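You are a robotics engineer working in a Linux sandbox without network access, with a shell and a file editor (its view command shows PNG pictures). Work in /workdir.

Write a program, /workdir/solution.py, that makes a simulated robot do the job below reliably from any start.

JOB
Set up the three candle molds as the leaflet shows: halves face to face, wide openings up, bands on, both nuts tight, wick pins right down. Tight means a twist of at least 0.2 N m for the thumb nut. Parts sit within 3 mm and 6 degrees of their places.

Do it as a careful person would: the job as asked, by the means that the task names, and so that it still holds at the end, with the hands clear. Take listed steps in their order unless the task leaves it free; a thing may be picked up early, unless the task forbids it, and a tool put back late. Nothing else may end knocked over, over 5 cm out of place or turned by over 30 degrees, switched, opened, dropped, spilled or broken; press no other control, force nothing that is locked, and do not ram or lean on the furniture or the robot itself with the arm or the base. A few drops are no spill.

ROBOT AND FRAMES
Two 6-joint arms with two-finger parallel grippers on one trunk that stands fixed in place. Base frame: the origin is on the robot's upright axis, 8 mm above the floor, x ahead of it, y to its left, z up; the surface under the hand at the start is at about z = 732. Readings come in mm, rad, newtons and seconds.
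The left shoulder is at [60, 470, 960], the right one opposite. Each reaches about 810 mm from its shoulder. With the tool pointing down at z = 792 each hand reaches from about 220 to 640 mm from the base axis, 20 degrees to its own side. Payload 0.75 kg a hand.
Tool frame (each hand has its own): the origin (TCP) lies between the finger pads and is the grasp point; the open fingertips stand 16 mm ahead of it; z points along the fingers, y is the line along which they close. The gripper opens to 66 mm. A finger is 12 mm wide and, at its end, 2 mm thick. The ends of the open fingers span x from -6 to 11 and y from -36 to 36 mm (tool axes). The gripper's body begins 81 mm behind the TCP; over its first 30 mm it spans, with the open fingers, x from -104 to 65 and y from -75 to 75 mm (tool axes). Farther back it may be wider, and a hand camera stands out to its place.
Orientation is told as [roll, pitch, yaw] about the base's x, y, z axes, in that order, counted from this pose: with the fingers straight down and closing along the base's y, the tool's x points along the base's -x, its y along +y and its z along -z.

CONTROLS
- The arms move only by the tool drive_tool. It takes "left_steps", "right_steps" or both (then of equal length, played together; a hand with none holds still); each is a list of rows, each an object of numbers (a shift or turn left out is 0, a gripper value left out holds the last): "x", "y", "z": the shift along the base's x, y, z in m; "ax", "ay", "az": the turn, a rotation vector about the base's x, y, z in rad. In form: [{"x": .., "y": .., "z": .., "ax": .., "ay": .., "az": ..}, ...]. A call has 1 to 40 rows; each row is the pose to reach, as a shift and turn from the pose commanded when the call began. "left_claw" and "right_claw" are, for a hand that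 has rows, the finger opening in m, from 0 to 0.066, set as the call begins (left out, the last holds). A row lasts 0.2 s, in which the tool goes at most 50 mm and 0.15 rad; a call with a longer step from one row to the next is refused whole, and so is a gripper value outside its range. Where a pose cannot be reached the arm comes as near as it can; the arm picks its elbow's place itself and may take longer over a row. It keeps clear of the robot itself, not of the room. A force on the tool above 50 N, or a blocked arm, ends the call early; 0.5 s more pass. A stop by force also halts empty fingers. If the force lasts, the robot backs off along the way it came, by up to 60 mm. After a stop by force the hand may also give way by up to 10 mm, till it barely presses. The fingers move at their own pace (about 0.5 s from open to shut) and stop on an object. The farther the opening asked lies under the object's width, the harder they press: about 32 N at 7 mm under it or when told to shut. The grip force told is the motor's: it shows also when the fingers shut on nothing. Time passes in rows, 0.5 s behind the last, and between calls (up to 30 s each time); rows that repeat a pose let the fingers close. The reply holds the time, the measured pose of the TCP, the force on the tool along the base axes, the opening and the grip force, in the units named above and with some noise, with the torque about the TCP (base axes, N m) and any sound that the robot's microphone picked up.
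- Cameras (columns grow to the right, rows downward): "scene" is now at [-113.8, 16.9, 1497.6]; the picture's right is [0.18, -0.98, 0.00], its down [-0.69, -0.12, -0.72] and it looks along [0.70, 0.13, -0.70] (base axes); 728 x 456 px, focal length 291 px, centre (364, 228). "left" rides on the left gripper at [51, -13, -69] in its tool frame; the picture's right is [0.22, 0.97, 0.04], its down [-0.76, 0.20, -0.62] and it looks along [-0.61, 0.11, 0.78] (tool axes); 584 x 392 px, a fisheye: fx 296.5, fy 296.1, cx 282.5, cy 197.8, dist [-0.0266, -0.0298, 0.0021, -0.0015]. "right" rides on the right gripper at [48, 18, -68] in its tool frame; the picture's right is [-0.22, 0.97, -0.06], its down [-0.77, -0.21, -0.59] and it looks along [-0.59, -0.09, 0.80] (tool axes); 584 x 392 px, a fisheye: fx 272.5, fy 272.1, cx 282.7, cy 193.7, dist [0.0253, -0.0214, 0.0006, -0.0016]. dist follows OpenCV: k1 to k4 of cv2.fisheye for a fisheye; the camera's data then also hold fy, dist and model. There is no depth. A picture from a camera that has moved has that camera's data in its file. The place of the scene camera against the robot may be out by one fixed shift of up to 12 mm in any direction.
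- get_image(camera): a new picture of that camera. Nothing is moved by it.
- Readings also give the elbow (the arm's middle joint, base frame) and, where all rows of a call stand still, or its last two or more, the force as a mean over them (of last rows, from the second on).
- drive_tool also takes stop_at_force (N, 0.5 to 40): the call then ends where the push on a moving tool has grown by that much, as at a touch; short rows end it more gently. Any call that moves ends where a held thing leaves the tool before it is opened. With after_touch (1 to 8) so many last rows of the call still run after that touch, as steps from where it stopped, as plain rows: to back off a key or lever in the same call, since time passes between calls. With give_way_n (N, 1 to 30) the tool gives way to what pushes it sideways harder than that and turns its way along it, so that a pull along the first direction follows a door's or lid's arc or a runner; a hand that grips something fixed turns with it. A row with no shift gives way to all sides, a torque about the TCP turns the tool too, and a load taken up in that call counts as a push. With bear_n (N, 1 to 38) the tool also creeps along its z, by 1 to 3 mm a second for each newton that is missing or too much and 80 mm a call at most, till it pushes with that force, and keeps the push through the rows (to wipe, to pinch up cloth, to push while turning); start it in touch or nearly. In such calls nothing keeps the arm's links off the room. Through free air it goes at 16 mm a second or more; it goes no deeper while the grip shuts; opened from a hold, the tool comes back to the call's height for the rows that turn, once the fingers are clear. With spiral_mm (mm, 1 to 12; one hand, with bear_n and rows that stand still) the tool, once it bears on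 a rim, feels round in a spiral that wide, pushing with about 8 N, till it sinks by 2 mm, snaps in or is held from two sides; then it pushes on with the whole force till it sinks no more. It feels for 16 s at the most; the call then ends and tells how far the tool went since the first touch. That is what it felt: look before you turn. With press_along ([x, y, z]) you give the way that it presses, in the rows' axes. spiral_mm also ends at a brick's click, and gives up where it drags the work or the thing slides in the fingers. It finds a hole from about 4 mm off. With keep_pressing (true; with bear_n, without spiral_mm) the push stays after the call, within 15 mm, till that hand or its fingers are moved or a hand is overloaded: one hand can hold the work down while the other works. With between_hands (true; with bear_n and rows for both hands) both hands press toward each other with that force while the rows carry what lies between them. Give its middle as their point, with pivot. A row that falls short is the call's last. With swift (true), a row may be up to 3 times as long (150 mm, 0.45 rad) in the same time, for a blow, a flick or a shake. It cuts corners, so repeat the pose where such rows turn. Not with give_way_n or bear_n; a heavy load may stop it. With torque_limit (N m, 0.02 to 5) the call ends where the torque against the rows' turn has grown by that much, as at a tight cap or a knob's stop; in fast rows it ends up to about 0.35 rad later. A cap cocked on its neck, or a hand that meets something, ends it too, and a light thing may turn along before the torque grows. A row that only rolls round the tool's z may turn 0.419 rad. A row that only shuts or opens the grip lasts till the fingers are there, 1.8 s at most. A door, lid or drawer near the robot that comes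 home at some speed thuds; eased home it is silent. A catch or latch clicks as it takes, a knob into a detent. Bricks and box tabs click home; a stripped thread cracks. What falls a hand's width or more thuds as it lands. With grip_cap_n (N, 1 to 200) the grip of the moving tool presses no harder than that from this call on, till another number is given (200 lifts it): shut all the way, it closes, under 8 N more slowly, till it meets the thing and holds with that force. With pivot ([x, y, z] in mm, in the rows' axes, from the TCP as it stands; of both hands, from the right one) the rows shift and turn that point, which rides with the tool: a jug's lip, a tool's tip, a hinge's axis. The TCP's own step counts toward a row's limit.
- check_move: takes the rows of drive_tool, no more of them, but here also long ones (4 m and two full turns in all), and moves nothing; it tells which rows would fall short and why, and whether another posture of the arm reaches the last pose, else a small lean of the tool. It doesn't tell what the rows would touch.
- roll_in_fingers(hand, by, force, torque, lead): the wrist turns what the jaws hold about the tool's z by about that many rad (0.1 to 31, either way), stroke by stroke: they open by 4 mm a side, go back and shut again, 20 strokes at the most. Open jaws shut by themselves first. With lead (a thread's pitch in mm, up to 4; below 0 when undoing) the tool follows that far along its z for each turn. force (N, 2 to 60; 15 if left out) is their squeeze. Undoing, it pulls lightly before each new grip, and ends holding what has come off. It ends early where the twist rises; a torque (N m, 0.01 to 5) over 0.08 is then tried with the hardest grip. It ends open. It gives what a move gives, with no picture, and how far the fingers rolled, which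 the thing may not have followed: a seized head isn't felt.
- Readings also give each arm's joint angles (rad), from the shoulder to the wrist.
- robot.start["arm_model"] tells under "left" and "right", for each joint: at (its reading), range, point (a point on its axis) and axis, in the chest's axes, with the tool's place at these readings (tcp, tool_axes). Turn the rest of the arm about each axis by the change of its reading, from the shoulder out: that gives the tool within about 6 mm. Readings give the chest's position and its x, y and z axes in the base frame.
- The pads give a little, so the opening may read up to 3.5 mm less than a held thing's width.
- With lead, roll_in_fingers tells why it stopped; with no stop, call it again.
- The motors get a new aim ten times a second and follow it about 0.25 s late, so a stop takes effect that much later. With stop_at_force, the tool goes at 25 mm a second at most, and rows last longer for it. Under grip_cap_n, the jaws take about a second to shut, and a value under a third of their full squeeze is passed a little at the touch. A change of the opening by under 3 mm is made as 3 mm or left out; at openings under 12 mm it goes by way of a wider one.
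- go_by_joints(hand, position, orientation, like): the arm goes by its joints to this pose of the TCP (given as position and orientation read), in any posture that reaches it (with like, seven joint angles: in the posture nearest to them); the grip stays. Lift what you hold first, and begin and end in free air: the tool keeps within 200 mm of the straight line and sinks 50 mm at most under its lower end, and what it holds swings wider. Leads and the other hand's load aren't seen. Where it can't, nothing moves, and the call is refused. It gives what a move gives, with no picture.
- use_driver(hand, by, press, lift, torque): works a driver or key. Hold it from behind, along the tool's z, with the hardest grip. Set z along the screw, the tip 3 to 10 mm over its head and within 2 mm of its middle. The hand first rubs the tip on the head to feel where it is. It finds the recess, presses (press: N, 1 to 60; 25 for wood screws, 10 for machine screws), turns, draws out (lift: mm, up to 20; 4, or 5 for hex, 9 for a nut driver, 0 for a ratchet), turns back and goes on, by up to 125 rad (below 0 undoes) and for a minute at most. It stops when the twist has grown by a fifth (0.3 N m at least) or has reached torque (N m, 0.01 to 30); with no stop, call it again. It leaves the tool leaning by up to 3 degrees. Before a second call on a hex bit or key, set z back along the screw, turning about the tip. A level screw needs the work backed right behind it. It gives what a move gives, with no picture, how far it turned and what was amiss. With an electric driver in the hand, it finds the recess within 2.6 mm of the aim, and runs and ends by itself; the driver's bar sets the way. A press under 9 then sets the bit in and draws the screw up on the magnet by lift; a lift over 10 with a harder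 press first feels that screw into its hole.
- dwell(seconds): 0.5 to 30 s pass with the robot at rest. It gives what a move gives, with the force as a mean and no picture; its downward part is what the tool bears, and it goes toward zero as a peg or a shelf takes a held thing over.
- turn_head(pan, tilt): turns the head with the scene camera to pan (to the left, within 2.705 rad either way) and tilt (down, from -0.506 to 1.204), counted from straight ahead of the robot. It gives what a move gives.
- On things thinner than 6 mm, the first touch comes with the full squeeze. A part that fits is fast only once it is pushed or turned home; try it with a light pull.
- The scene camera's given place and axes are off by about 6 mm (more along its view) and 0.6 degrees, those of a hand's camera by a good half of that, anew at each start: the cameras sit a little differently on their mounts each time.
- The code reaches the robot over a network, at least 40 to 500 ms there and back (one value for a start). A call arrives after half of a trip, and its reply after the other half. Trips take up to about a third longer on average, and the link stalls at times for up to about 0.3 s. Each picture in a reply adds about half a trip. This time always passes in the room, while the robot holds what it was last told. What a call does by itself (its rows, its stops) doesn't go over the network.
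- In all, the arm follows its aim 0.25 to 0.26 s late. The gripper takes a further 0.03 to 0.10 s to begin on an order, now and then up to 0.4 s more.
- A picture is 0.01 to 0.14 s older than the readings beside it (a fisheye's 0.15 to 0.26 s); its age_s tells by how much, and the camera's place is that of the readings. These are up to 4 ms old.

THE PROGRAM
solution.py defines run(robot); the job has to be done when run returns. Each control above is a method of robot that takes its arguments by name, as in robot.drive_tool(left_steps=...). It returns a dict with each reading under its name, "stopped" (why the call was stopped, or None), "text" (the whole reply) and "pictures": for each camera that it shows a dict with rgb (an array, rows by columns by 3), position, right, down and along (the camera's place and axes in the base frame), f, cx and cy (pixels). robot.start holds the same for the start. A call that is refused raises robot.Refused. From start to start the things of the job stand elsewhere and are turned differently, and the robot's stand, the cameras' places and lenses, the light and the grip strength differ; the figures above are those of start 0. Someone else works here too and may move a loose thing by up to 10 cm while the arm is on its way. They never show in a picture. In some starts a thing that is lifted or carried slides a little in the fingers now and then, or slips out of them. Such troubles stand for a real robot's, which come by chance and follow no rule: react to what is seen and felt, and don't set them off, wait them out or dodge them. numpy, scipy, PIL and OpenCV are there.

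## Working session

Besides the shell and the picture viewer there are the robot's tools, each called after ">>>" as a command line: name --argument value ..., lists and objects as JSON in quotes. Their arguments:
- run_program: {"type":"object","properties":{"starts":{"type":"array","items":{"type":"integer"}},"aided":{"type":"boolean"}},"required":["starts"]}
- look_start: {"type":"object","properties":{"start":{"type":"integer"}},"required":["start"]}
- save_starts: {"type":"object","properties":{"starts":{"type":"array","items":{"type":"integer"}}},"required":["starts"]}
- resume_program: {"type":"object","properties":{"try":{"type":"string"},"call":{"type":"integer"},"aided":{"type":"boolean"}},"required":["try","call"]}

Start 0 reads:
clock: 0.0
left_position: [364.7, 203.4, 1004.4]
left_orientation: [0.011, 0.01, -0.003]
left_ft_force: [0.2, 0.9, -0.2]
left_ft_torque: [0.04, -0.01, 0.0]
left_gripper_width: 66.0
left_grip_force: 0.0
left_joint angles: [0.719, 0.175, 0.0, 1.534, -0.002, 1.449, 0.716]
left_elbow: [143.0, 397.0, 1245.0]
right_position: [335.9, -105.9, 1014.3]
right_orientation: [-0.012, 0.009, 0.005]
right_ft_force: [0.6, -0.6, -0.1]
right_ft_torque: [-0.04, 0.0, -0.01]
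right_gripper_width: 66.0
right_grip_force: 0.2
right_joint angles: [0.923, 0.356, 0.0, 1.237, 0.0, 1.566, 0.918]
right_elbow: [157.1, -342.1, 1221.2]
chest position: [-0.0, -0.1, 960.0]
chest axes: [[1.0, 0.0, 0.0], [0.0, 1.0, 0.0], [0.0, 0.0, 1.0]]
head pan, tilt: [0.18, 0.773]
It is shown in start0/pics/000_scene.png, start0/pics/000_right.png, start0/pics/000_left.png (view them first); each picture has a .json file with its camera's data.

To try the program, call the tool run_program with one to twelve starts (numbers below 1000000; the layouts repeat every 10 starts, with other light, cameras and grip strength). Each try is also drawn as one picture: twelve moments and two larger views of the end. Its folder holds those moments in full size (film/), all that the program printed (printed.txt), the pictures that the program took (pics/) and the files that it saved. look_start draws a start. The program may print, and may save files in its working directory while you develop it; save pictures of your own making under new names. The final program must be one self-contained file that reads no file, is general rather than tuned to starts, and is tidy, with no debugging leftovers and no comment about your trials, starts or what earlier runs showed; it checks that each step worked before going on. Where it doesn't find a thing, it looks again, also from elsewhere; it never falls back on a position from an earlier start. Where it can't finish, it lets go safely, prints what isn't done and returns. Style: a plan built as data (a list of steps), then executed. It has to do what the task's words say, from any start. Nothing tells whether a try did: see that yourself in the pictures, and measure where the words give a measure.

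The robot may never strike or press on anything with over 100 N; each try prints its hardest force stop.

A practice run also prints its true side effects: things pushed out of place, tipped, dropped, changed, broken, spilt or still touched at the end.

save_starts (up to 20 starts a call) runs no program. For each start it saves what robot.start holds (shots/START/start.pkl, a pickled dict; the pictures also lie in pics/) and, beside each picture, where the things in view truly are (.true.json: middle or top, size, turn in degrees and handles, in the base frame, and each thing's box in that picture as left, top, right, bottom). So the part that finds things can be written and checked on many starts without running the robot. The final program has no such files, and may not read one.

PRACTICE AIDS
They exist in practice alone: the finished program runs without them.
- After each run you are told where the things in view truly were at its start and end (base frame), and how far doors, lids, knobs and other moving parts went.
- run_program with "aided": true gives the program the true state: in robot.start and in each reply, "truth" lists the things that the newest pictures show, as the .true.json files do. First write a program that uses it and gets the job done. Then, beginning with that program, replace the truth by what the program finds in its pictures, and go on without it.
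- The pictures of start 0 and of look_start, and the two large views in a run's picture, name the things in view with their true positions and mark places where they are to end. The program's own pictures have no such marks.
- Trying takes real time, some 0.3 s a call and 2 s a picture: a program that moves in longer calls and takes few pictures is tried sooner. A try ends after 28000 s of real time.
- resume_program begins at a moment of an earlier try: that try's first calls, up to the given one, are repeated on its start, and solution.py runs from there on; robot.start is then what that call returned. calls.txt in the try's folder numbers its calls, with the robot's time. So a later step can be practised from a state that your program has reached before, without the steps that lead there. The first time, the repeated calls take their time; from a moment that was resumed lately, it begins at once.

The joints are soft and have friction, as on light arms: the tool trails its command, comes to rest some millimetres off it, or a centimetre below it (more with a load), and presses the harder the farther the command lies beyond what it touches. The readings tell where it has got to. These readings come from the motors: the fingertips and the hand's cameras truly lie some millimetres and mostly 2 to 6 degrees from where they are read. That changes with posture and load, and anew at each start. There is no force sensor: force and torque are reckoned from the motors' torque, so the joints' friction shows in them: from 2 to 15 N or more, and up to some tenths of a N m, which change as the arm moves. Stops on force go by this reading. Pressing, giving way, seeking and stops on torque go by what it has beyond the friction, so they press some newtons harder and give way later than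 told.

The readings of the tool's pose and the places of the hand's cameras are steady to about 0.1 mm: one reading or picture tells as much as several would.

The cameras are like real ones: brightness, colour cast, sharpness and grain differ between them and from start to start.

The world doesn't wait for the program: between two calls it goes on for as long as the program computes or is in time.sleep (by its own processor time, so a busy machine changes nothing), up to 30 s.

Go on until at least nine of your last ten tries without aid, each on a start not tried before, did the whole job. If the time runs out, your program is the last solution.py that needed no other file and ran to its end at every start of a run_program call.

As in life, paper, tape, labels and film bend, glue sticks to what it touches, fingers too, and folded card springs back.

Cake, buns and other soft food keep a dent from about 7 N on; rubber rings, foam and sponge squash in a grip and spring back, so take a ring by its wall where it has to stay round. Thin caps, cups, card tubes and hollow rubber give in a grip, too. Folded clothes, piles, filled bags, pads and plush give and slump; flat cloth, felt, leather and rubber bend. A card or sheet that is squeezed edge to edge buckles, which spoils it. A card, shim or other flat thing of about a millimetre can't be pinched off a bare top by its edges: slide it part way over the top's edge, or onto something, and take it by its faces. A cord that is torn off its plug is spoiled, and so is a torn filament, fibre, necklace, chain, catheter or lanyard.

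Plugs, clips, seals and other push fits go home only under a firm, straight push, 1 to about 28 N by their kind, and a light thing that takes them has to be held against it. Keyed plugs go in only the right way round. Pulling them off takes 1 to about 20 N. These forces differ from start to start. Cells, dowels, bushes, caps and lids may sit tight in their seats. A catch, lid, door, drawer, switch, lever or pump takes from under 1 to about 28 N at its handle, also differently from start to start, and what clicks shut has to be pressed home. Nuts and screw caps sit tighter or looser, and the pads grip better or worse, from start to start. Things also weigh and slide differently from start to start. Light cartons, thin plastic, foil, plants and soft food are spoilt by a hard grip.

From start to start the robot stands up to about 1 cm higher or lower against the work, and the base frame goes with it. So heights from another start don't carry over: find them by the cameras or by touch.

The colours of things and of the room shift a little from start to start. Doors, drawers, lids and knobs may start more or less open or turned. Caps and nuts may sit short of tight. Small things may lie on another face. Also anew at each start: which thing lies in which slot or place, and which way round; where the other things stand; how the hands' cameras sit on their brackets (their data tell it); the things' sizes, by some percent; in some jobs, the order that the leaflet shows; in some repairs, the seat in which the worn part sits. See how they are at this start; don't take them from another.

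```bash
cd /workdir; ls -laR . | head -50; cat start0/pics/*.json; nproc; free -g; python3 -c "import cv2, scipy, numpy; print(cv2.__version__, scipy.__version__, numpy.__version__)"; pip list 2>/dev/null
```

```text
.:
total 16
drwxr-xr-x  4 agent agent 4096 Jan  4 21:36 .
drwxr-xr-x 22 root  root  4096 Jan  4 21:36 ..
drwxr-xr-x  2 agent agent 4096 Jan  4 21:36 pics
drwxr-xr-x  3 agent agent 4096 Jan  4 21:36 start0

./pics:
total 8
drwxr-xr-x 2 agent agent 4096 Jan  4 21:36 .
drwxr-xr-x 4 agent agent 4096 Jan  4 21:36 ..

./start0:
total 12
drwxr-xr-x 3 agent agent 4096 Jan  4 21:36 .
drwxr-xr-x 4 agent agent 4096 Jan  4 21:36 ..
drwxr-xr-x 2 agent agent 4096 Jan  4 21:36 pics

./start0/pics:
total 1160
drwxr-xr-x 2 agent agent   4096 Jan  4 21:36 .
drwxr-xr-x 3 agent agent   4096 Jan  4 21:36 ..
-rw-r--r-- 1 agent agent    275 Jan  1  1970 000_left.json
-rw-r--r-- 1 agent agent 348836 Jan  1  1970 000_left.png
-rw-r--r-- 1 agent agent    273 Jan  1  1970 000_right.json
-rw-r--r-- 1 agent agent 322732 Jan  1  1970 000_right.png
-rw-r--r-- 1 agent agent    194 Jan  1  1970 000_scene.json
-rw-r--r-- 1 agent agent 487941 Jan  1  1970 000_scene.png
{"position": [314.0, 191.5, 1073.8], "right": [-0.2184, 0.9755, -0.0296], "down": [0.7636, 0.1897, 0.6171], "along": [0.6076, 0.1122, -0.7863], "f": 296.5, "cx": 282.5, "cy": 197.8, "fy": 296.1, "dist": [-0.0266, -0.0298, 0.0021, -0.0015], "model": "fisheye", "age_s": 0.176}{"position": [288.8, -87.1, 1082.8], "right": [0.2204, 0.9745, 0.0436], "down": [0.7802, -0.203, 0.5916], "along": [0.5854, -0.0963, -0.8051], "f": 272.5, "cx": 282.7, "cy": 193.7, "fy": 272.1, "dist": [0.0253, -0.0214, 0.0006, -0.0016], "model": "fisheye", "age_s": 0.178}{"position": [-113.8, 16.9, 1497.6], "right": [0.179, -0.9839, 0.0], "down": [-0.6867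, -0.1249, -0.7161], "along": [0.7046, 0.1282, -0.698], "f": 290.9, "cx": 364.0, "cy": 228.0, "age_s": 0.042}2
               total        used        free      shared  buff/cache   available
Mem:               3           0           3           0           0           3
Swap:              0           0           0
4.12.0 1.16.1 2.3.5
```

View /workdir/start0/pics/000_scene.png

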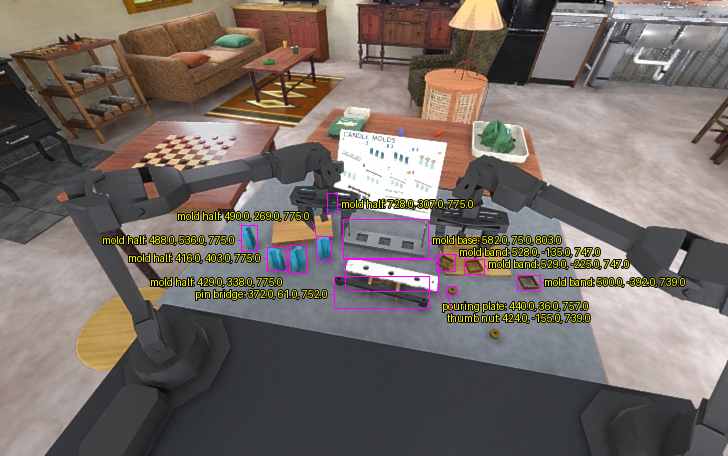

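View /workdir/start0/pics/000_right.png

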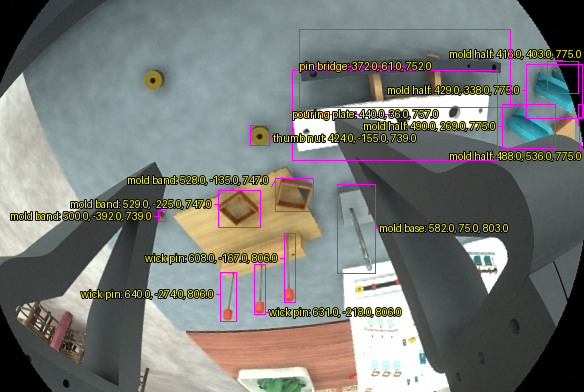

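View /workdir/start0/pics/000_left.png

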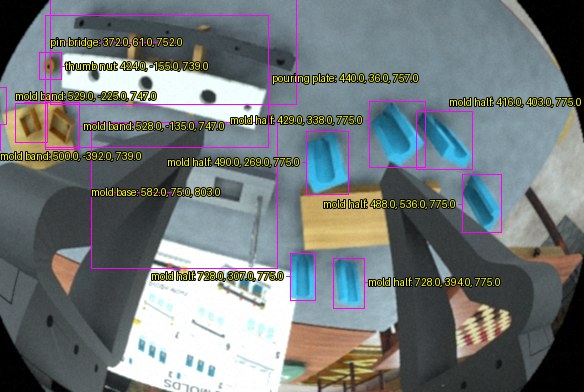

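>>> save_starts --starts '[0,1,2,3,4,5,6,7,8,9,10,11,12,13,14,15,16,17,18,19]'

```text
shots/0: start.pkl, pics/000_scene.true.json, pics/000_right.true.json, pics/000_left.true.json
shots/1: start.pkl, pics/000_scene.true.json, pics/000_right.true.json, pics/000_left.true.json
shots/2: start.pkl, pics/000_scene.true.json, pics/000_right.true.json, pics/000_left.true.json
shots/3: start.pkl, pics/000_scene.true.json, pics/000_right.true.json, pics/000_left.true.json
shots/4: start.pkl, pics/000_scene.true.json, pics/000_right.true.json, pics/000_left.true.json
shots/5: start.pkl, pics/000_scene.true.json, pics/000_right.true.json, pics/000_left.true.json
shots/6: start.pkl, pics/000_scene.true.json, pics/000_right.true.json, pics/000_left.true.json
shots/7: start.pkl, pics/000_scene.true.json, pics/000_right.true.json, pics/000_left.true.json
shots/8: start.pkl, pics/000_scene.true.json, pics/000_right.true.json, pics/000_left.true.json
shots/9: start.pkl, pics/000_scene.true.json, pics/000_right.true.json, pics/000_left.true.json
shots/10: start.pkl, pics/000_scene.true.json, pics/000_right.true.json, pics/000_left.true.json
shots/11: start.pkl, pics/000_scene.true.json, pics/000_right.true.json, pics/000_left.true.json
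shots/12: start.pkl, pics/000_scene.true.json, pics/000_right.true.json, pics/000_left.true.json
shots/13: start.pkl, pics/000_scene.true.json, pics/000_right.true.json, pics/000_left.true.json
shots/14: start.pkl, pics/000_scene.true.json, pics/000_right.true.json, pics/000_left.true.json
shots/15: start.pkl, pics/000_scene.true.json, pics/000_right.true.json, pics/000_left.true.json
shots/16: start.pkl, pics/000_scene.true.json, pics/000_right.true.json, pics/000_left.true.json
shots/17: start.pkl, pics/000_scene.true.json, pics/000_right.true.json, pics/000_left.true.json
shots/18: start.pkl, pics/000_scene.true.json, pics/000_right.true.json, pics/000_left.true.json
shots/19: start.pkl, pics/000_scene.true.json, pics/000_right.true.json, pics/000_left.true.json
```

>>> look_start --start 1

```text
clock: 0.0
left_position: [368.4, 196.0, 1021.3]
left_orientation: [0.012, 0.012, -0.002]
left_ft_force: [0.6, -0.2, -0.2]
left_ft_torque: [0.02, -0.01, 0.01]
left_gripper_width: 66.1
left_grip_force: 0.1
left_joint angles: [0.726, 0.195, 0.0, 1.447, 0.0, 1.517, 0.723]
left_elbow: [147.1, 391.9, 1243.1]
right_position: [280.4, -65.6, 1065.1]
right_orientation: [-0.012, 0.007, 0.005]
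right_ft_force: [0.1, -0.6, 0.1]
right_ft_torque: [0.01, 0.03, -0.01]
right_gripper_width: 66.1
right_grip_force: 0.1
right_joint angles: [1.072, 0.384, 0.0, 1.023, 0.0, 1.751, 1.066]
right_elbow: [140.0, -323.1, 1216.0]
chest position: [0.1, 0.0, 960.1]
chest axes: [[1.0, 0.0, 0.0], [0.0, 1.0, 0.0], [0.0, 0.0, 1.0]]
head pan, tilt: [0.206, 0.785]
pictures: runs/002_start1/pics/000_scene.png, runs/002_start1/pics/000_right.png, runs/002_start1/pics/000_left.png
```

```bash
cd /workdir; cat shots/0/pics/000_scene.true.json; echo; cat shots/0/pics/000_right.true.json; echo; python3 -c "
import pickle
d=pickle.load(open('shots/0/start.pkl','rb'))
for k,v in d.items():
    if k!='pictures': print(k, repr(v))
print({k:(v if k!='rgb' else v.shape) for k,v in d['pictures']['left'].items()})
"; python3 -V; which gcc g++ cc; python3 -c "import torch"; python3 -c "help('modules')" 2>/dev/null | head -80
```

```text
{"time_s": 0.0, "things": [{"name": "mold base", "centre": [582.0, 75.0, 803.0], "size": [288.0, 69.0, 142.0], "yaw": -92.0, "tilt": 0, "foot_top_z": [732.0, 874.0], "box": [343, 219, 428, 259]}, {"name": "mold half", "centre": [728.0, 307.0, 775.0], "size": [40.0, 21.0, 86.0], "yaw": -81.0, "tilt": 0, "foot_top_z": [732.0, 819.0], "box": [327, 193, 337, 213]}, {"name": "mold half", "centre": [488.0, 536.0, 775.0], "size": [40.0, 21.0, 86.0], "yaw": 11.0, "tilt": 0, "foot_top_z": [732.0, 819.0], "box": [241, 225, 257, 251]}, {"name": "mold half", "centre": [490.0, 269.0, 775.0], "size": [40.0, 21.0, 86.0], "yaw": -49.0, "tilt": 0, "foot_top_z": [732.0, 819.0], "box": [316, 236, 331, 261]}, {"name": "mold half", "centre": [728.0, 394.0, 775.0], "size": [40.0, 21.0, 86.0], "yaw": -105.0, "tilt": 0, "foot_top_z": [732.0, 819.0]}, {"name": "mold half", "centre": [416.0, 403.0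, 775.0], "size": [40.0, 21.0, 86.0], "yaw": -94.0, "tilt": 0, "foot_top_z": [732.0, 819.0], "box": [267, 247, 286, 271]}, {"name": "mold half", "centre": [429.0, 338.0, 775.0], "size": [40.0, 21.0, 86.0], "yaw": -24.0, "tilt": 0, "foot_top_z": [732.0, 819.0], "box": [289, 245, 306, 273]}, {"name": "mold band", "centre": [528.0, -135.0, 747.0], "size": [48.0, 44.0, 13.0], "yaw": 62.0, "tilt": 0, "foot_top_z": [740.0, 753.0], "box": [436, 254, 455, 271]}, {"name": "wick pin", "centre": [608.0, -167.0, 806.0], "size": [14.0, 14.0, 132.0], "yaw": -91.0, "tilt": 2, "foot_top_z": [740.0, 873.0]}, {"name": "mold band", "centre": [529.0, -225.0, 747.0], "size": [48.0, 44.0, 13.0], "yaw": -69.0, "tilt": 0, "foot_top_z": [740.0, 753.0], "box": [464, 259, 484, 274]}, {"name": "wick pin", "centre": [631.0, -218.0, 806.0], "size": [14.0, 14.0, 132.0], "yaw": -80.0, "tilt": 1, "foot_top_z": [740.0, 873.0]}, {"name": "mold band", "centre": [500.0, -392.0, 739.0], "size": [48.0, 44.0, 13.0], "yaw": 105.0, "tilt": 0, "foot_top_z": [732.0, 746.0], "box": [517, 275, 540, 290]}, {"name": "wick pin", "centre": [640.0, -274.0, 806.0], "size": [14.0, 14.0, 132.0], "yaw": -100.0, "tilt": 1, "foot_top_z": [740.0, 873.0]}, {"name": "pouring plate", "centre": [440.0, 36.0, 757.0], "size": [288.0, 50.0, 8.0], "yaw": 85.0, "tilt": 0, "foot_top_z": [753.0, 761.0], "box": [345, 258, 438, 291]}, {"name": "pin bridge", "centre": [372.0, 61.0, 752.0], "size": [288.0, 15.0, 25.0], "yaw": 84.0, "tilt": 0, "foot_top_z": [740.0, 765.0], "box": [334, 276, 429, 308]}, {"name": "thumb nut", "centre": [424.0, -155.0, 739.0], "size": [27.0, 27.0, 13.0], "yaw": 19.0, "tilt": 0, "foot_top_z": [732.0, 746.0], "box": [447, 286, 457, 295]}]}
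{"time_s": 0.0, "things": [{"name": "mold base", "centre": [582.0, 75.0, 803.0], "size": [288.0, 69.0, 142.0], "yaw": -92.0, "tilt": 0, "foot_top_z": [732.0, 874.0], "box": [337, 184, 375, 273]}, {"name": "mold half", "centre": [728.0, 307.0, 775.0], "size": [40.0, 21.0, 86.0], "yaw": -81.0, "tilt": 0, "foot_top_z": [732.0, 819.0]}, {"name": "mold half", "centre": [488.0, 536.0, 775.0], "size": [40.0, 21.0, 86.0], "yaw": 11.0, "tilt": 0, "foot_top_z": [732.0, 819.0], "box": [578, 104, 583, 117]}, {"name": "mold half", "centre": [490.0, 269.0, 775.0], "size": [40.0, 21.0, 86.0], "yaw": -49.0, "tilt": 0, "foot_top_z": [732.0, 819.0], "box": [502, 104, 555, 148]}, {"name": "mold half", "centre": [728.0, 394.0, 775.0], "size": [40.0, 21.0, 86.0], "yaw": -105.0, "tilt": 0, "foot_top_z": [732.0, 819.0]}, {"name": "mold half", "centre": [416.0, 403.0, 775.0], "size": [40.0, 21.0, 86.0], "yaw": -94.0, "tilt": 0, "foot_top_z": [732.0, 819.0], "box": [547, 61, 578, 93]}, {"name": "mold half", "centre": [429.0, 338.0, 775.0], "size": [40.0, 21.0, 86.0], "yaw": -24.0, "tilt": 0, "foot_top_z": [732.0, 819.0], "box": [526, 64, 582, 118]}, {"name": "mold band", "centre": [528.0, -135.0, 747.0], "size": [48.0, 44.0, 13.0], "yaw": 62.0, "tilt": 0, "foot_top_z": [740.0, 753.0], "box": [275, 178, 313, 211]}, {"name": "wick pin", "centre": [608.0, -167.0, 806.0], "size": [14.0, 14.0, 132.0], "yaw": -91.0, "tilt": 2, "foot_top_z": [740.0, 873.0], "box": [284, 233, 295, 302]}, {"name": "mold band", "centre": [529.0, -225.0, 747.0], "size": [48.0, 44.0, 13.0], "yaw": -69.0, "tilt": 0, "foot_top_z": [740.0, 753.0], "box": [218, 190, 260, 227]}, {"name": "wick pin", "centre": [631.0, -218.0, 806.0], "size": [14.0, 14.0, 132.0], "yaw": -80.0, "tilt": 1, "foot_top_z": [740.0, 873.0], "box": [254,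 264, 265, 314]}, {"name": "mold band", "centre": [500.0, -392.0, 739.0], "size": [48.0, 44.0, 13.0], "yaw": 105.0, "tilt": 0, "foot_top_z": [732.0, 746.0], "box": [158, 210, 165, 221]}, {"name": "wick pin", "centre": [640.0, -274.0, 806.0], "size": [14.0, 14.0, 132.0], "yaw": -100.0, "tilt": 1, "foot_top_z": [740.0, 873.0], "box": [220, 272, 236, 321]}, {"name": "pouring plate", "centre": [440.0, 36.0, 757.0], "size": [288.0, 50.0, 8.0], "yaw": 85.0, "tilt": 0, "foot_top_z": [753.0, 761.0], "box": [292, 70, 497, 160]}, {"name": "pin bridge", "centre": [372.0, 61.0, 752.0], "size": [288.0, 15.0, 25.0], "yaw": 84.0, "tilt": 0, "foot_top_z": [740.0, 765.0], "box": [299, 29, 510, 107]}, {"name": "thumb nut", "centre": [424.0, -155.0, 739.0], "size": [27.0, 27.0, 13.0], "yaw": 19.0, "tilt": 0, "foot_top_z": [732.0, 746.0], "box": [250, 125, 269, 145]}]}
stopped None
text 'clock: 0.0\nleft_position: [364.7, 203.4, 1004.4]\nleft_orientation: [0.011, 0.01, -0.003]\nleft_ft_force: [0.2, 0.9, -0.2]\nleft_ft_torque: [0.04, -0.01, 0.0]\nleft_gripper_width: 66.0\nleft_grip_force: 0.0\nleft_joint angles: [0.719, 0.175, 0.0, 1.534, -0.002, 1.449, 0.716]\nleft_elbow: [143.0, 397.0, 1245.0]\nright_position: [335.9, -105.9, 1014.3]\nright_orientation: [-0.012, 0.009, 0.005]\nright_ft_force: [0.6, -0.6, -0.1]\nright_ft_torque: [-0.04, 0.0, -0.01]\nright_gripper_width: 66.0\nright_grip_force: 0.2\nright_joint angles: [0.923, 0.356, 0.0, 1.237, 0.0, 1.566, 0.918]\nright_elbow: [157.1, -342.1, 1221.2]\nchest position: [-0.0, -0.1, 960.0]\nchest axes: [[1.0, 0.0, 0.0], [0.0, 1.0, 0.0], [0.0, 0.0, 1.0]]\nhead pan, tilt: [0.18, 0.773]'
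clock 0.0
left_position [364.7, 203.4, 1004.4]
left_orientation [0.011, 0.01, -0.003]
left_ft_force [0.2, 0.9, -0.2]
left_ft_torque [0.04, -0.01, 0.0]
left_gripper_width 66.0
left_grip_force 0.0
left_joint angles [0.719, 0.175, 0.0, 1.534, -0.002, 1.449, 0.716]
left_elbow [143.0, 397.0, 1245.0]
right_position [335.9, -105.9, 1014.3]
right_orientation [-0.012, 0.009, 0.005]
right_ft_force [0.6, -0.6, -0.1]
right_ft_torque [-0.04, 0.0, -0.01]
right_gripper_width 66.0
right_grip_force 0.2
right_joint angles [0.923, 0.356, 0.0, 1.237, 0.0, 1.566, 0.918]
right_elbow [157.1, -342.1, 1221.2]
chest position [-0.0, -0.1, 960.0]
chest axes [[1.0, 0.0, 0.0], [0.0, 1.0, 0.0], [0.0, 0.0, 1.0]]
head pan, tilt [0.18, 0.773]
arm_model {'left': {'at': [0.71908, 0.17418, 0.0, 1.5338, -0.00087, 1.44932, 0.71541], 'range': [[-3.05433, 3.05433], [-1.81514, 1.22173], [0.0, 0.0], [0.03491, 3.10669], [-3.05433, 3.05433], [-1.8326, 2.19911], [-3.05433, 3.05433]], 'point': [[60.0, 470.0, -48.0], [60.0, 470.0, 0.0], [60.0, 470.0, 0.0], [143.2, 397.1, 285.1], [292.3, 266.7, 257.8], [366.9, 201.4, 244.1], [365.7, 202.6, 139.4]], 'axis': [[0.0, 0.0, -1.0], [0.6586, 0.7525, 0.0], [0.0, 0.0, 0.0], [0.6586, 0.7525, 0.0], [-0.7454, 0.6525, 0.1367], [0.6587, 0.7524, 0.0009], [0.0111, -0.011, 0.9999]], 'slides': [False, False, False, False, False, False, False], 'tcp': [364.7, 203.6, 44.4], 'tool_axes': [[-0.9999, 0.0029, 0.0104], [0.0031, 0.9999, 0.011], [-0.0104, 0.011, -0.9999]]}, 'right': {'at': [0.92258, 0.35535, 0.0, 1.23779, 0.00017, 1.56504, 0.91717], 'range': [[-3.05433, 3.05433], [-1.81514, 1.22173], [0.0, 0.0], [0.03491, 3.10669], [-3.05433, 3.05433], [-1.8326, 2.19911], [-3.05433, 3.05433]], 'point': [[60.0, -470.0, -48.1], [60.0, -470.0, 0.0], [60.0, -470.0, 0.0], [156.7, -342.3, 260.5], [277.4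, -182.9, 256.1], [337.8, -103.2, 253.9], [336.7, -104.6, 149.1]], 'axis': [[0.0, 0.0, 1.0], [-0.7972, 0.6038, 0.0], [0.0, 0.0, 0.0], [-0.7972, 0.6038, 0.0], [0.6036, 0.797, -0.0223], [-0.7972, 0.6038, 0.0003], [-0.0102, -0.013, -0.9999]], 'slides': [False, False, False, False, False, False, False], 'tcp': [335.9, -105.8, 54.1], 'tool_axes': [[-0.9999, -0.0046, 0.0094], [-0.0047, 0.9999, -0.0129], [-0.0094, -0.013, -0.9999]]}}
{'position': array([ 314. ,  191.5, 1073.8]), 'right': array([-0.2184,  0.9755, -0.0296]), 'down': array([0.7636, 0.1897, 0.6171]), 'along': array([ 0.6076,  0.1122, -0.7863]), 'f': 296.5, 'cx': 282.5, 'cy': 197.8, 'fy': 296.1, 'dist': array([-0.0266, -0.0298,  0.0021, -0.0015]), 'model': 'fisheye', 'age_s': 0.176, 'rgb': (392, 584, 3)}
Python 3.13.15

Please wait a moment while I gather a list of all available modules...

OpenGL              _stat               fcntl               readline
PIL                 _statistics         filecmp             reprlib
__future__          _string             fileinput           resource
__hello__           _strptime           fnmatch             rlcompleter
__phello__          _struct             fractions           robot_link
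_abc                _suggestions        fsspec              runpy
_aix_support        _symtable           ftplib              sched
_android_support    _sysconfig          functools           scipy
_apple_support      _sysconfigdata__linux_x86_64-linux-gnu gc                  secrets
_ast                _testbuffer         genericpath         select
_asyncio            _testcapi           getopt              selectors
_bisect             _testclinic         getpass             shelve
_blake2             _testclinic_limited gettext             shlex
_bz2                _testexternalinspection glfw                shutil
_codecs             _testimportmultiple glob                signal
_codecs_cn          _testinternalcapi   graphlib            site
_codecs_hk          _testlimitedcapi    grp                 smtplib
_codecs_iso2022     _testmultiphase     gzip                socket
_codecs_jp          _testsinglephase    hashlib             socketserver
_codecs_kr          _thread             heapq               sqlite3
_codecs_tw          _threading_local    hmac                sre_compile
_collections        _tokenize           html                sre_constants
_collections_abc    _tracemalloc        http                sre_parse
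_colorize           _typing             idlelib             ssl
_compat_pickle      _uuid               imaplib             stat
_compression        _warnings           importlib           statistics
_contextvars        _weakref            importlib_resources string
_csv                _weakrefset         inspect             stringprep
_ctypes             _xxtestfuzz         io                  struct
_ctypes_test        _zoneinfo           ipaddress           subprocess
_curses             abc                 itertools           symtable
_curses_panel       absl                json                sys
_datetime           antigravity         keyword             sysconfig
_dbm                argparse            linecache           syslog
_decimal            array               locale              tabnanny
_elementtree        ast                 logging             tarfile
_functools          asyncio             lzma                tempfile
_gdbm               atexit              mailbox             termios
_hashlib            base64              marshal             test
_heapq              bdb                 math                textwrap
_imp                binascii            mimetypes           this
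_interpchannels     bisect              mmap                threading
_interpqueues       builtins            modulefinder        time
_interpreters       bz2                 mujoco              timeit
_io                 cProfile            multiprocessing     tkinter
_ios_support        calendar            netrc               token
_json               cmath               ntpath              tokenize
_locale             cmd                 nturl2path          tomllib
_lsprof             code                numbers             trace
_lzma               codecs              numpy               traceback
_markupbase         codeop              opcode              tracemalloc
_md5                collections         operator            tty
_multibytecodec     colorsys            optparse            turtle
_multiprocessing    compileall          os                  turtledemo
_opcode             concurrent          pathlib             types
_opcode_metadata    configparser        pdb                 typing
_operator           contextlib          pickle              typing_extensions
_osx_support        contextvars         pickletools         unicodedata
_pickle             copy                pkgutil             unittest
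_posixshmem         copyreg             platform            urllib
_posixsubprocess    csv                 plistlib            uuid
_py_abc             ctypes              poplib              venv
_pydatetime         curses              posix               warnings
_pydecimal          cv2                 posixpath           wave
_pyio               dataclasses         pprint              weakref
_pylong             datetime            profile             webbrowser
_pyrepl             dbm                 pstats              wsgiref
_queue              decimal             pty                 xml
_random             difflib             pwd                 xmlrpc
_sha1               dis                 py_compile          xxlimited
_sha2               doctest             pyclbr              xxlimited_35
_sha3               email               pydoc               xxsubtype
_signal             encodings           pydoc_data          zipapp
_sitebuiltins       ensurepip           pyexpat             zipfile
_socket             enum                queue               zipimport
_sqlite3            errno               quopri              zipp
_sre                etils               random              zlibwhich: no gcc in (/usr/local/sbin:/usr/local/bin:/usr/sbin:/usr/bin:/sbin:/bin)
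which: no g++ in (/usr/local/sbin:/usr/local/bin:/usr/sbin:/usr/bin:/sbin:/bin)
which: no cc in (/usr/local/sbin:/usr/local/bin:/usr/sbin:/usr/bin:/sbin:/bin)
Traceback (most recent call last):
  File "<string>", line 1, in <module>
    import torch
ModuleNotFoundError: No module named 'torch'
```

View /workdir/runs/002_start1/pics/000_scene.png

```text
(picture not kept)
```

```bash
cd /workdir; mkdir -p dev v; cat > dev/truth.py <<'E'
import json,glob,sys
def things(s):
    out={}
    for c in ('scene','left','right'):
        for t in json.load(open(f'/workdir/shots/{s}/pics/000_{c}.true.json'))['things']:
            out[(t['name'],tuple(t['centre']))]=t
    return sorted(out.values(),key=lambda t:t['name'])
if __name__=='__main__':
    for s in sys.argv[1:]:
        print('==',s)
        last=None
        for t in things(s):
            if t['name']!=last: print('\n ' if last else ' ',t['name'],t['size'],end=': ')
            last=t['name']
            print([int(v) for v in t['centre']],int(t['yaw']),t['tilt'] or '',end='; ')
            ex=set(t)-{'name','centre','size','yaw','tilt','foot_top_z','box'}
            if ex: print({k:t[k] for k in ex})
        print()
E
python3 dev/truth.py 0 10 1 11 2 3 4 5 6 7 8 9
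python3 -c "
import cv2,numpy as np
ims=[cv2.resize(cv2.imread(f'shots/{s}/pics/000_scene.png')[120:370,180:600],None,fx=2,fy=2,interpolation=cv2.INTER_CUBIC) for s in range(10)]
cv2.imwrite('v/a.png',np.vstack([np.hstack(ims[i:i+2]) for i in (2,4)]))
cv2.imwrite('v/b.png',np.vstack([np.hstack(ims[i:i+2]) for i in (6,8)]))
"
```

```text
== 0
  mold band [48.0, 44.0, 13.0]: [528, -135, 747] 62 ; [529, -225, 747] -69 ; [500, -392, 739] 105 ; 
  mold base [288.0, 69.0, 142.0]: [582, 75, 803] -92 ; 
  mold half [40.0, 21.0, 86.0]: [728, 307, 775] -81 ; [488, 536, 775] 11 ; [490, 269, 775] -49 ; [728, 394, 775] -105 ; [416, 403, 775] -94 ; [429, 338, 775] -24 ; 
  pin bridge [288.0, 15.0, 25.0]: [372, 61, 752] 84 ; 
  pouring plate [288.0, 50.0, 8.0]: [440, 36, 757] 85 ; 
  thumb nut [27.0, 27.0, 13.0]: [424, -155, 739] 19 ; 
  wick pin [14.0, 14.0, 132.0]: [608, -167, 806] -91 2; [631, -218, 806] -80 1; [640, -274, 806] -100 1; 
== 10
  mold band [48.0, 44.0, 13.0]: [528, -135, 747] 62 ; [529, -225, 747] -69 ; [500, -392, 739] 105 ; 
  mold base [288.0, 69.0, 142.0]: [582, 75, 803] -92 ; 
  mold half [40.0, 21.0, 86.0]: [728, 307, 775] -81 ; [488, 536, 775] 11 ; [490, 269, 775] -49 ; [728, 394, 775] -105 ; [416, 403, 775] -94 ; [429, 338, 775] -24 ; 
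  pin bridge [288.0, 15.0, 25.0]: [372, 61, 752] 84 ; 
  pouring plate [288.0, 50.0, 8.0]: [440, 36, 757] 85 ; 
  thumb nut [27.0, 27.0, 13.0]: [424, -155, 739] 19 ; 
  wick pin [14.0, 14.0, 132.0]: [608, -167, 806] -91 2; [631, -218, 806] -80 1; [640, -274, 806] -100 1; 
== 1
  mold band [50.0, 46.0, 14.0]: [504, -142, 745] -165 ; [547, -227, 745] 73 ; [571, -333, 744] -164 15; 
  mold base [301.0, 72.0, 148.0]: [636, 99, 805] -91 ; 
  mold half [42.0, 22.0, 90.0]: [696, 346, 775] 50 ; [421, 347, 775] -164 ; [440, 438, 775] 122 ; [604, 499, 783] -88 ; [471, 579, 775] 158 ; [722, 479, 775] 131 ; 
  pin bridge [301.0, 16.0, 26.0]: [420, 158, 750] 63 ; 
  pouring plate [301.0, 52.0, 8.0]: [479, 130, 755] 70 ; 
  thumb nut [28.0, 28.0, 14.0]: [406, -108, 737] -180 ; 
  wick pin [15.0, 15.0, 138.0]: [604, -153, 807] -85 2; [609, -213, 807] -85 2; [615, -273, 807] -85 2; 
== 11
  mold band [50.0, 46.0, 14.0]: [504, -142, 745] -165 ; [547, -227, 745] 73 ; [571, -333, 744] -164 15; 
  mold base [301.0, 72.0, 148.0]: [636, 99, 805] -91 ; 
  mold half [42.0, 22.0, 90.0]: [696, 346, 775] 50 ; [421, 347, 775] -164 ; [440, 438, 775] 122 ; [604, 499, 783] -88 ; [471, 579, 775] 158 ; [722, 479, 775] 131 ; 
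  pin bridge [301.0, 16.0, 26.0]: [420, 158, 750] 63 ; 
  pouring plate [301.0, 52.0, 8.0]: [479, 130, 755] 70 ; 
  thumb nut [28.0, 28.0, 14.0]: [406, -108, 737] -180 ; 
  wick pin [15.0, 15.0, 138.0]: [604, -153, 807] -85 2; [609, -213, 807] -85 2; [615, -273, 807] -85 2; 
== 2
  mold band [51.0, 47.0, 14.0]: [523, -273, 754] 32 ; [526, -359, 754] 78 ; [496, -447, 754] 122 ; 
  mold base [306.0, 74.0, 151.0]: [549, -9, 814] -86 ; 
  mold half [43.0, 22.0, 92.0]: [262, 206, 784] 0 ; [416, 225, 784] 128 ; [429, 415, 784] -92 ; [719, 194, 784] 141 ; [709, 273, 784] -76 ; [281, 93, 784] -101 ; 
  pin bridge [306.0, 16.0, 27.0]: [364, -127, 757] -100 2; 
  pouring plate [306.0, 53.0, 8.0]: [456, 26, 764] 105 ; 
  thumb nut [29.0, 29.0, 14.0]: [477, -305, 754] 95 ; 
  wick pin [15.0, 15.0, 141.0]: [595, -290, 817] -88 2; [597, -352, 817] -88 2; [598, -413, 817] -88 2; 
== 3
  mold band [50.0, 47.0, 14.0]: [517, -232, 755] 42 ; [515, -309, 755] -159 ; [487, -425, 753] -168 11; 
  mold base [305.0, 73.0, 150.0]: [568, 20, 815] -86 ; 
  mold half [43.0, 22.0, 91.0]: [741, 288, 786] 16 ; [677, 63, 786] 120 ; [460, 380, 786] 176 ; [712, 343, 786] -170 ; [575, 493, 786] 16 ; [430, 272, 786] -22 ; 
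  pin bridge [305.0, 16.0, 26.0]: [327, 113, 753] 80 ; 
  pouring plate [305.0, 53.0, 8.0]: [490, -15, 765] -82 ; 
  thumb nut [28.0, 28.0, 14.0]: [481, -257, 755] 123 ; 
  wick pin [15.0, 15.0, 140.0]: [590, -243, 818] -83 2; [598, -304, 818] -83 2; [606, -364, 818] -83 2; 
== 4
  mold band [49.0, 46.0, 14.0]: [556, -18, 751] -133 ; [532, -82, 751] 164 ; [612, -276, 743] 31 ; 
  mold base [299.0, 72.0, 147.0]: [533, 200, 810] -84 ; 
  mold half [42.0, 22.0, 90.0]: [330, 487, 781] -77 ; [635, 493, 781] -51 ; [432, 429, 789] -100 ; [308, 334, 781] -77 ; [663, 616, 781] -116 ; [591, 268, 781] 100 ; 
  pin bridge [299.0, 16.0, 26.0]: [296, 60, 749] -71 ; 
  pouring plate [299.0, 52.0, 8.0]: [417, 182, 761] -105 ; 
  thumb nut [28.0, 28.0, 14.0]: [409, -32, 743] -7 ; 
  wick pin [15.0, 15.0, 137.0]: [607, -23, 813] -86 2; [611, -83, 813] -86 2; [615, -142, 813] -86 2; 
== 5
  mold band [46.0, 43.0, 13.0]: [538, -162, 749] 104 ; [534, -257, 749] 76 ; [577, -358, 747] 112 10; 
  mold base [281.0, 67.0, 139.0]: [546, 66, 805] -93 ; 
  mold half [39.0, 21.0, 84.0]: [325, 392, 778] -158 ; [449, 591, 778] -2 ; [359, 243, 778] -175 ; [566, 446, 785] -61 ; [639, 79, 778] -146 ; [433, 278, 778] 176 ; 
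  pin bridge [281.0, 15.0, 24.0]: [317, 20, 748] -85 ; 
  pouring plate [281.0, 49.0, 7.0]: [462, 55, 761] -91 ; 
  thumb nut [26.0, 26.0, 13.0]: [427, -181, 742] -109 ; 
  wick pin [14.0, 14.0, 129.0]: [590, -187, 807] -94 2; [585, -243, 807] -94 2; [581, -299, 807] -94 2; 
== 6
  mold band [50.0, 46.0, 14.0]: [564, 494, 765] -76 ; [583, 392, 765] -100 ; [521, -383, 757] -110 ; 
  mold base [302.0, 72.0, 149.0]: [579, 121, 824] -104 ; 
  mold half [42.0, 22.0, 91.0]: [455, 451, 795] -137 ; [421, 292, 795] -24 ; [519, -278, 803] -95 ; [418, 542, 795] 173 ; [683, 165, 795] 31 ; [762, 317, 795] -13 ; 
  pin bridge [302.0, 16.0, 26.0]: [349, 27, 767] -98 2; 
  pouring plate [302.0, 52.0, 8.0]: [451, 104, 775] 106 ; 
  thumb nut [28.0, 28.0, 14.0]: [453, -172, 757] -177 ; [517, 337, 765] -20 ; 
  wick pin [15.0, 15.0, 139.0]: [635, 426, 827] -83 2; [642, 366, 827] -83 2; 
== 7
  mold band [53.0, 49.0, 15.0]: [532, -97, 763] 43 ; [558, -170, 763] 94 ; [525, -319, 760] 20 10; 
  mold base [322.0, 77.0, 159.0]: [592, 153, 827] -101 ; 
  mold half [45.0, 24.0, 97.0]: [703, 459, 796] 76 ; [341, 423, 796] -3 ; [295, 128, 796] -135 ; [634, 543, 804] -94 ; [780, 437, 796] 80 ; [432, 398, 796] 142 ; 
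  pin bridge [322.0, 17.0, 28.0]: [400, 128, 768] 100 ; 
  pouring plate [322.0, 56.0, 9.0]: [472, 160, 773] 92 ; 
  thumb nut [30.0, 30.0, 15.0]: [484, -149, 763] 142 ; 
  wick pin [16.0, 16.0, 148.0]: [612, -89, 830] -75 2; [628, -151, 830] -75 2; [645, -213, 830] -75 2; 
== 8
  mold band [51.0, 47.0, 14.0]: [575, -164, 761] 147 ; [610, -258, 761] 95 ; [561, -346, 761] 94 ; 
  mold base [310.0, 74.0, 153.0]: [635, 86, 822] 90 ; 
  mold half [43.0, 23.0, 93.0]: [613, 574, 792] 164 ; [768, 416, 792] -89 ; [414, 198, 792] -94 ; [681, 377, 792] -103 ; [411, 309, 792] -110 ; [401, 373, 792] 167 ; 
  pin bridge [310.0, 17.0, 27.0]: [364, -50, 759] -86 ; 
  pouring plate [310.0, 54.0, 8.0]: [485, 82, 771] -83 ; 
  thumb nut [29.0, 29.0, 14.0]: [550, -216, 761] -112 ; 
  wick pin [16.0, 16.0, 143.0]: [672, -176, 825] -91 2; [672, -238, 825] -91 2; [671, -300, 825] -91 2; 
== 9
  mold band [49.0, 45.0, 14.0]: [476, -219, 758] -62 ; [534, -296, 758] -167 ; [533, -414, 756] 126 12; 
  mold base [297.0, 71.0, 146.0]: [578, 53, 816] -91 ; 
  mold half [42.0, 22.0, 89.0]: [791, 422, 788] -16 ; [365, 325, 788] 56 ; [438, 277, 788] -133 ; [776, 251, 788] -57 ; [669, 67, 788] 64 ; [325, 171, 788] -139 ; 
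  pin bridge [297.0, 16.0, 26.0]: [392, 42, 763] 98 ; 
  pouring plate [297.0, 51.0, 8.0]: [482, 22, 768] -86 ; 
  thumb nut [28.0, 28.0, 14.0]: [311, -101, 750] 0 ; 
  wick pin [15.0, 15.0, 137.0]: [585, -227, 819] -81 2; [594, -286, 819] -81 2; [603, -345, 819] -81 2; 
```

View /workdir/v/a.png

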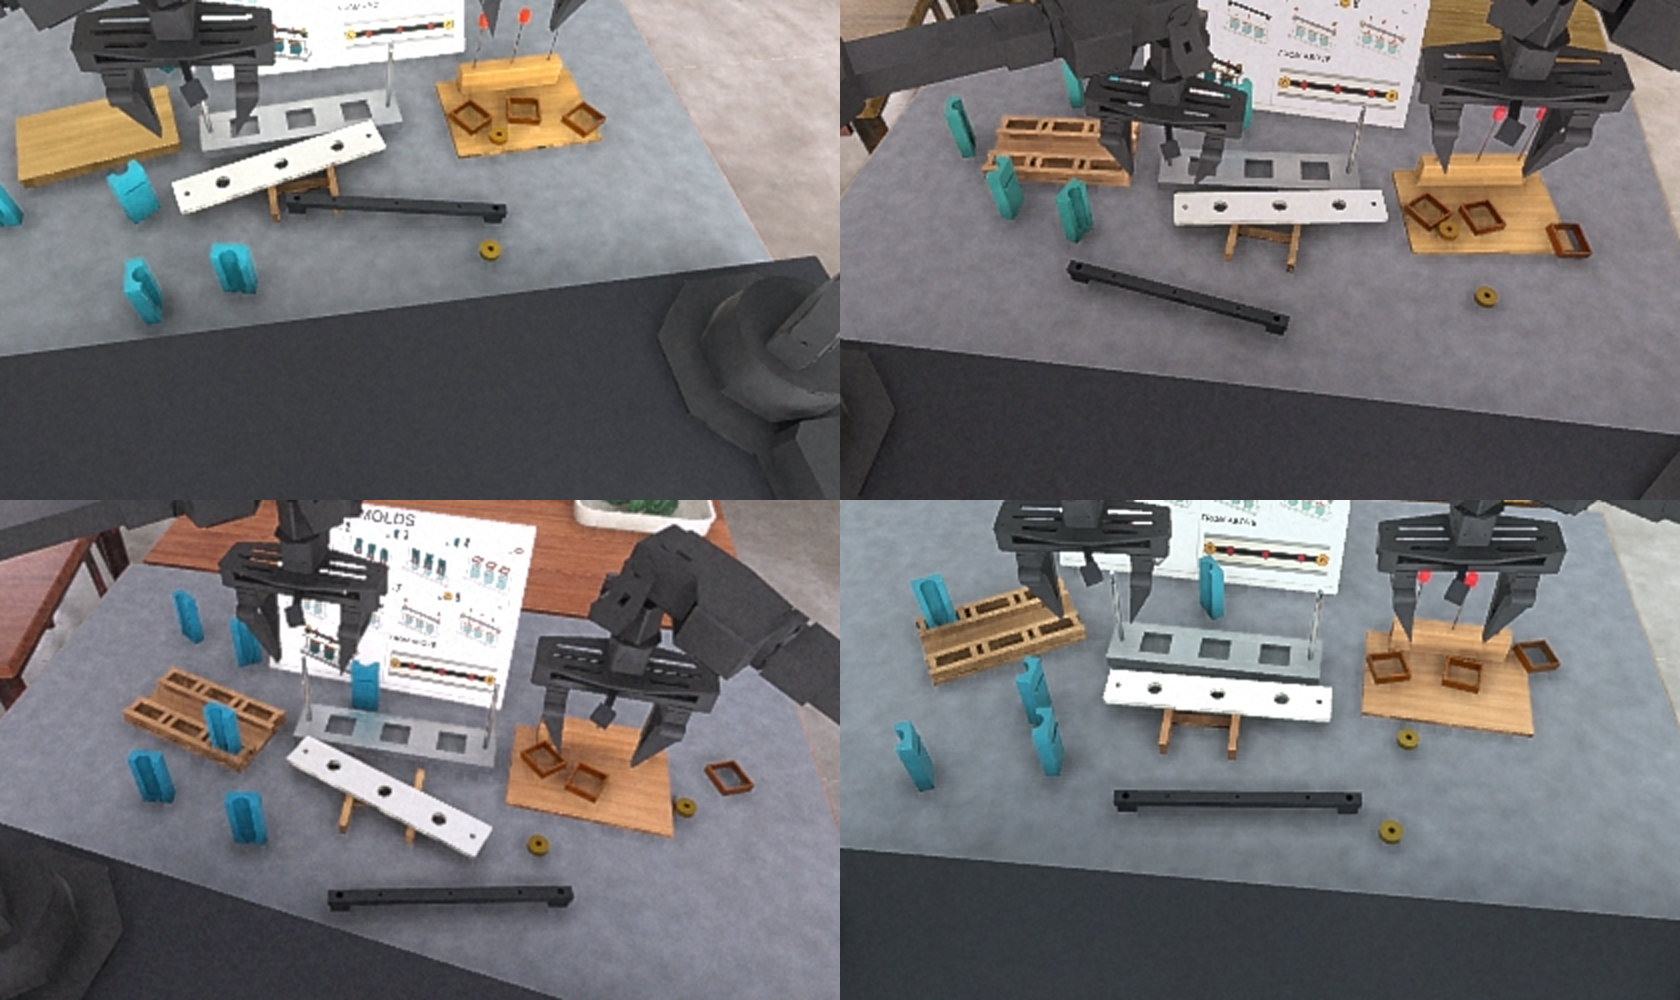

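View /workdir/v/b.png

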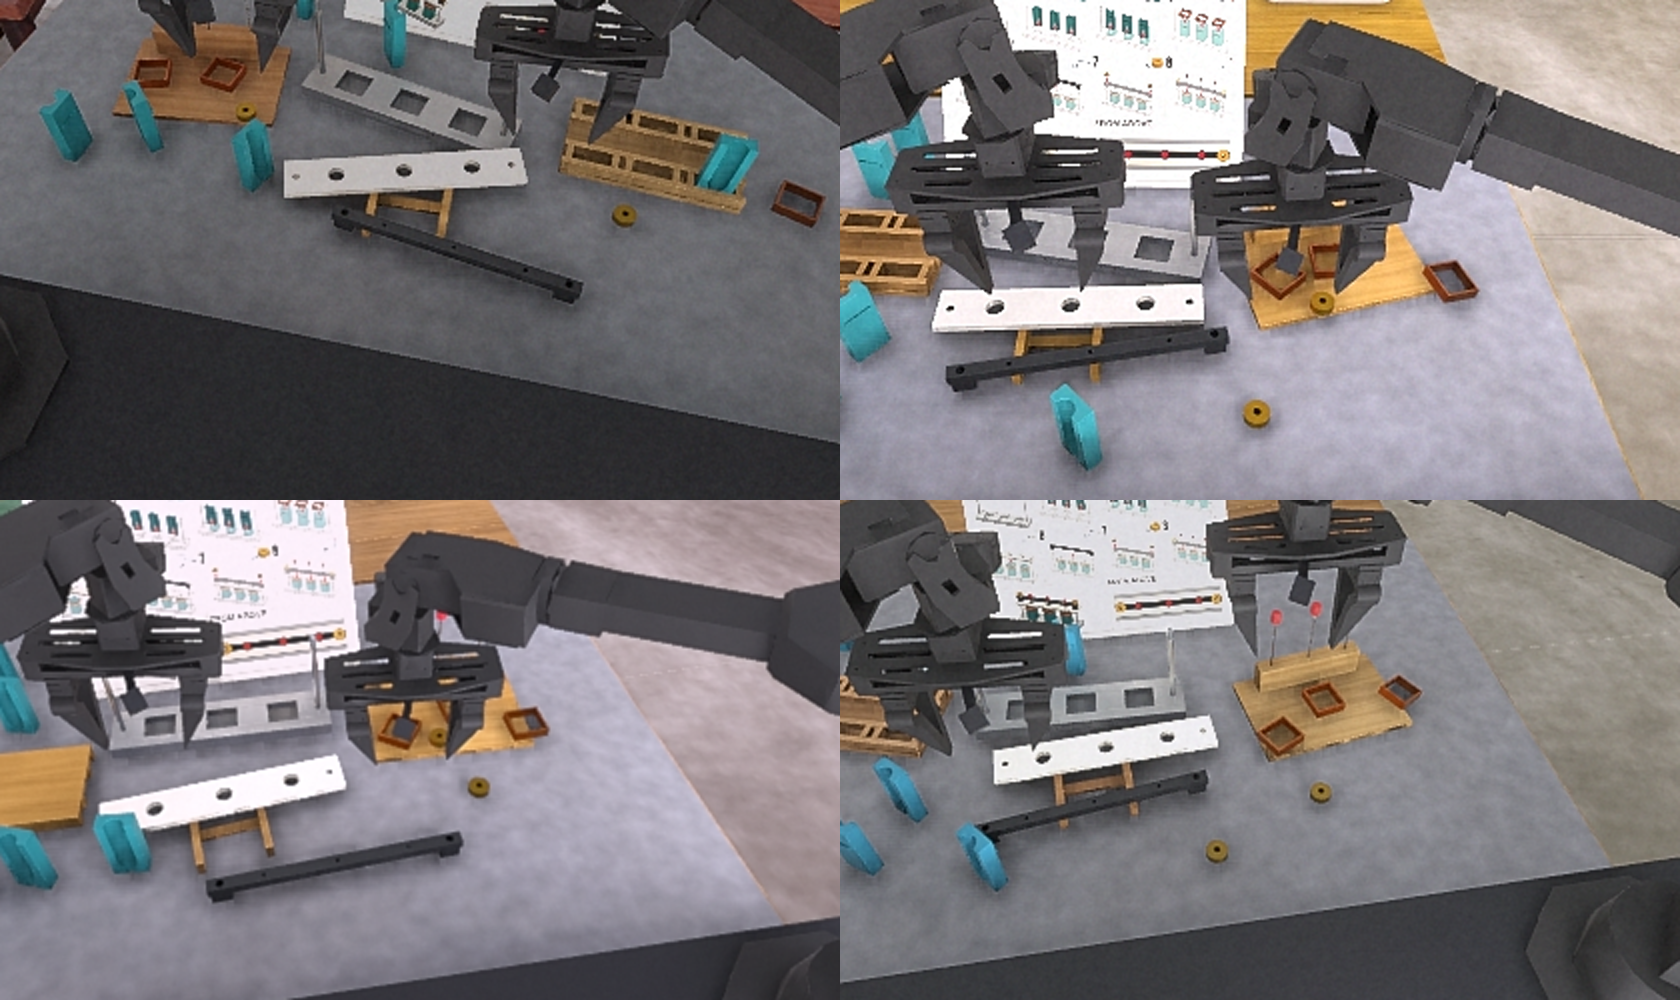

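```bash
cd /workdir; cat > dev/xlib.py <<'E'
import numpy as np, pickle, cv2, time
from scipy.spatial.transform import Rotation as Rot
R0=np.diag([-1.,1,-1])
def rpy(r,p,y): return Rot.from_euler('xyz',[r,p,y]).as_matrix()@R0
def D(r=0,p=0,y=0): return rpy(*np.radians([r,p,y]))
class X:
    def __init__(s,robot):
        s.r=robot; s.last=robot.start; s.log=[('start',{},robot.start)]
    def call(s,name,**k):
        o=getattr(s.r,name)(**k); s.log.append((name,k,o))
        if 'left_position' in o: s.last=o
        return o
    def pose(s,h): return np.array(s.last[h+'_position'],float),rpy(*s.last[h+'_orientation'])
    def rel(s,h,d,w=(0,0,0),claw=None,step=35,hold=1,**k):
        d=np.array(d,float);w=np.array(w,float)
        n=int(max(1,np.ceil(np.linalg.norm(d)/step),np.ceil(np.linalg.norm(w)/0.14)))
        rows=[dict(zip(('x','y','z','ax','ay','az'),map(float,np.r_[d/1000,w]*min(1,(i+1)/n)))) for i in range(n+hold)]
        k[h+'_steps']=rows
        if claw is not None: k[h+'_claw']=claw/1000
        return s.call('drive_tool',**k)
    def go(s,h,p,R,n=1,**k):
        for i in range(n):
            p0,Rc=s.pose(h)
            o=s.rel(h,np.array(p)-p0,Rot.from_matrix(R@Rc.T).as_rotvec(),**k)
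        p0,Rc=s.pose(h)
        print(h,'go',np.round(p),'err',np.round(p0-p,1),np.round(np.degrees(Rot.from_matrix(Rc@R.T).as_rotvec()),1),'F',o[h+'_ft_force'],o['stopped'])
        return o
    def pic(s,c): return s.call('get_image',camera=c)
    def save(s): pickle.dump(s.log,open('log.pkl','wb'))
E
cat dev/xlib.py > solution.py; cat >> solution.py <<'E'
def run(robot):
    x=X(robot)
    try:
        o=x.go('right',[300,-400,1000],D(0,0,0)); print(o['text']); print(o.keys(), o['pictures'].keys())
        x.go('left',[300,600,1000],D(0,0,0))
        o=x.pic('scene'); print(o['text']); print(o.keys())
        x.go('left',[560,120,1020],D(0,-35,0)); x.pic('left')
        x.go('left',[680,140,990],D(0,-40,0)); x.pic('left')
        x.go('left',[680,20,990],D(0,-40,0)); x.pic('left')
        x.go('left',[670,140,930],D(0,-35,0)); x.pic('left')
        x.go('left',[670,20,930],D(0,-35,0)); x.pic('left')
        x.go('left',[560,75,930],D(0,20,0)); x.pic('left')
        x.go('left',[560,75,850],D(0,10,0)); x.pic('left')
        x.go('left',[400,50,850],D(0,20,0)); x.pic('left')
        x.go('left',[400,200,900],D(0,0,0))
        x.go('left',[416,403,870],D(0,0,0)); x.pic('left')
        x.go('left',[429,338,850],D(0,0,0)); x.pic('left')
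        x.go('left',[490,269,850],D(0,0,0)); x.pic('left')
        x.go('right',[490,-392,800],D(0,0,0)); x.pic('right')
        x.go('right',[424,-155,790],D(0,0,0)); x.pic('right')
        x.go('right',[480,-220,850],D(0,0,0)); x.pic('right')
        print(x.call('check_move',left_steps=[dict(x=0.3,y=0.1,z=0)])['text'])
        print(x.call('check_move',left_steps=[dict(x=0.1,y=0.1,z=0),dict(x=0.5,y=0.1,z=0)]))
    finally: x.save()
E
```

```text
(no output)
```

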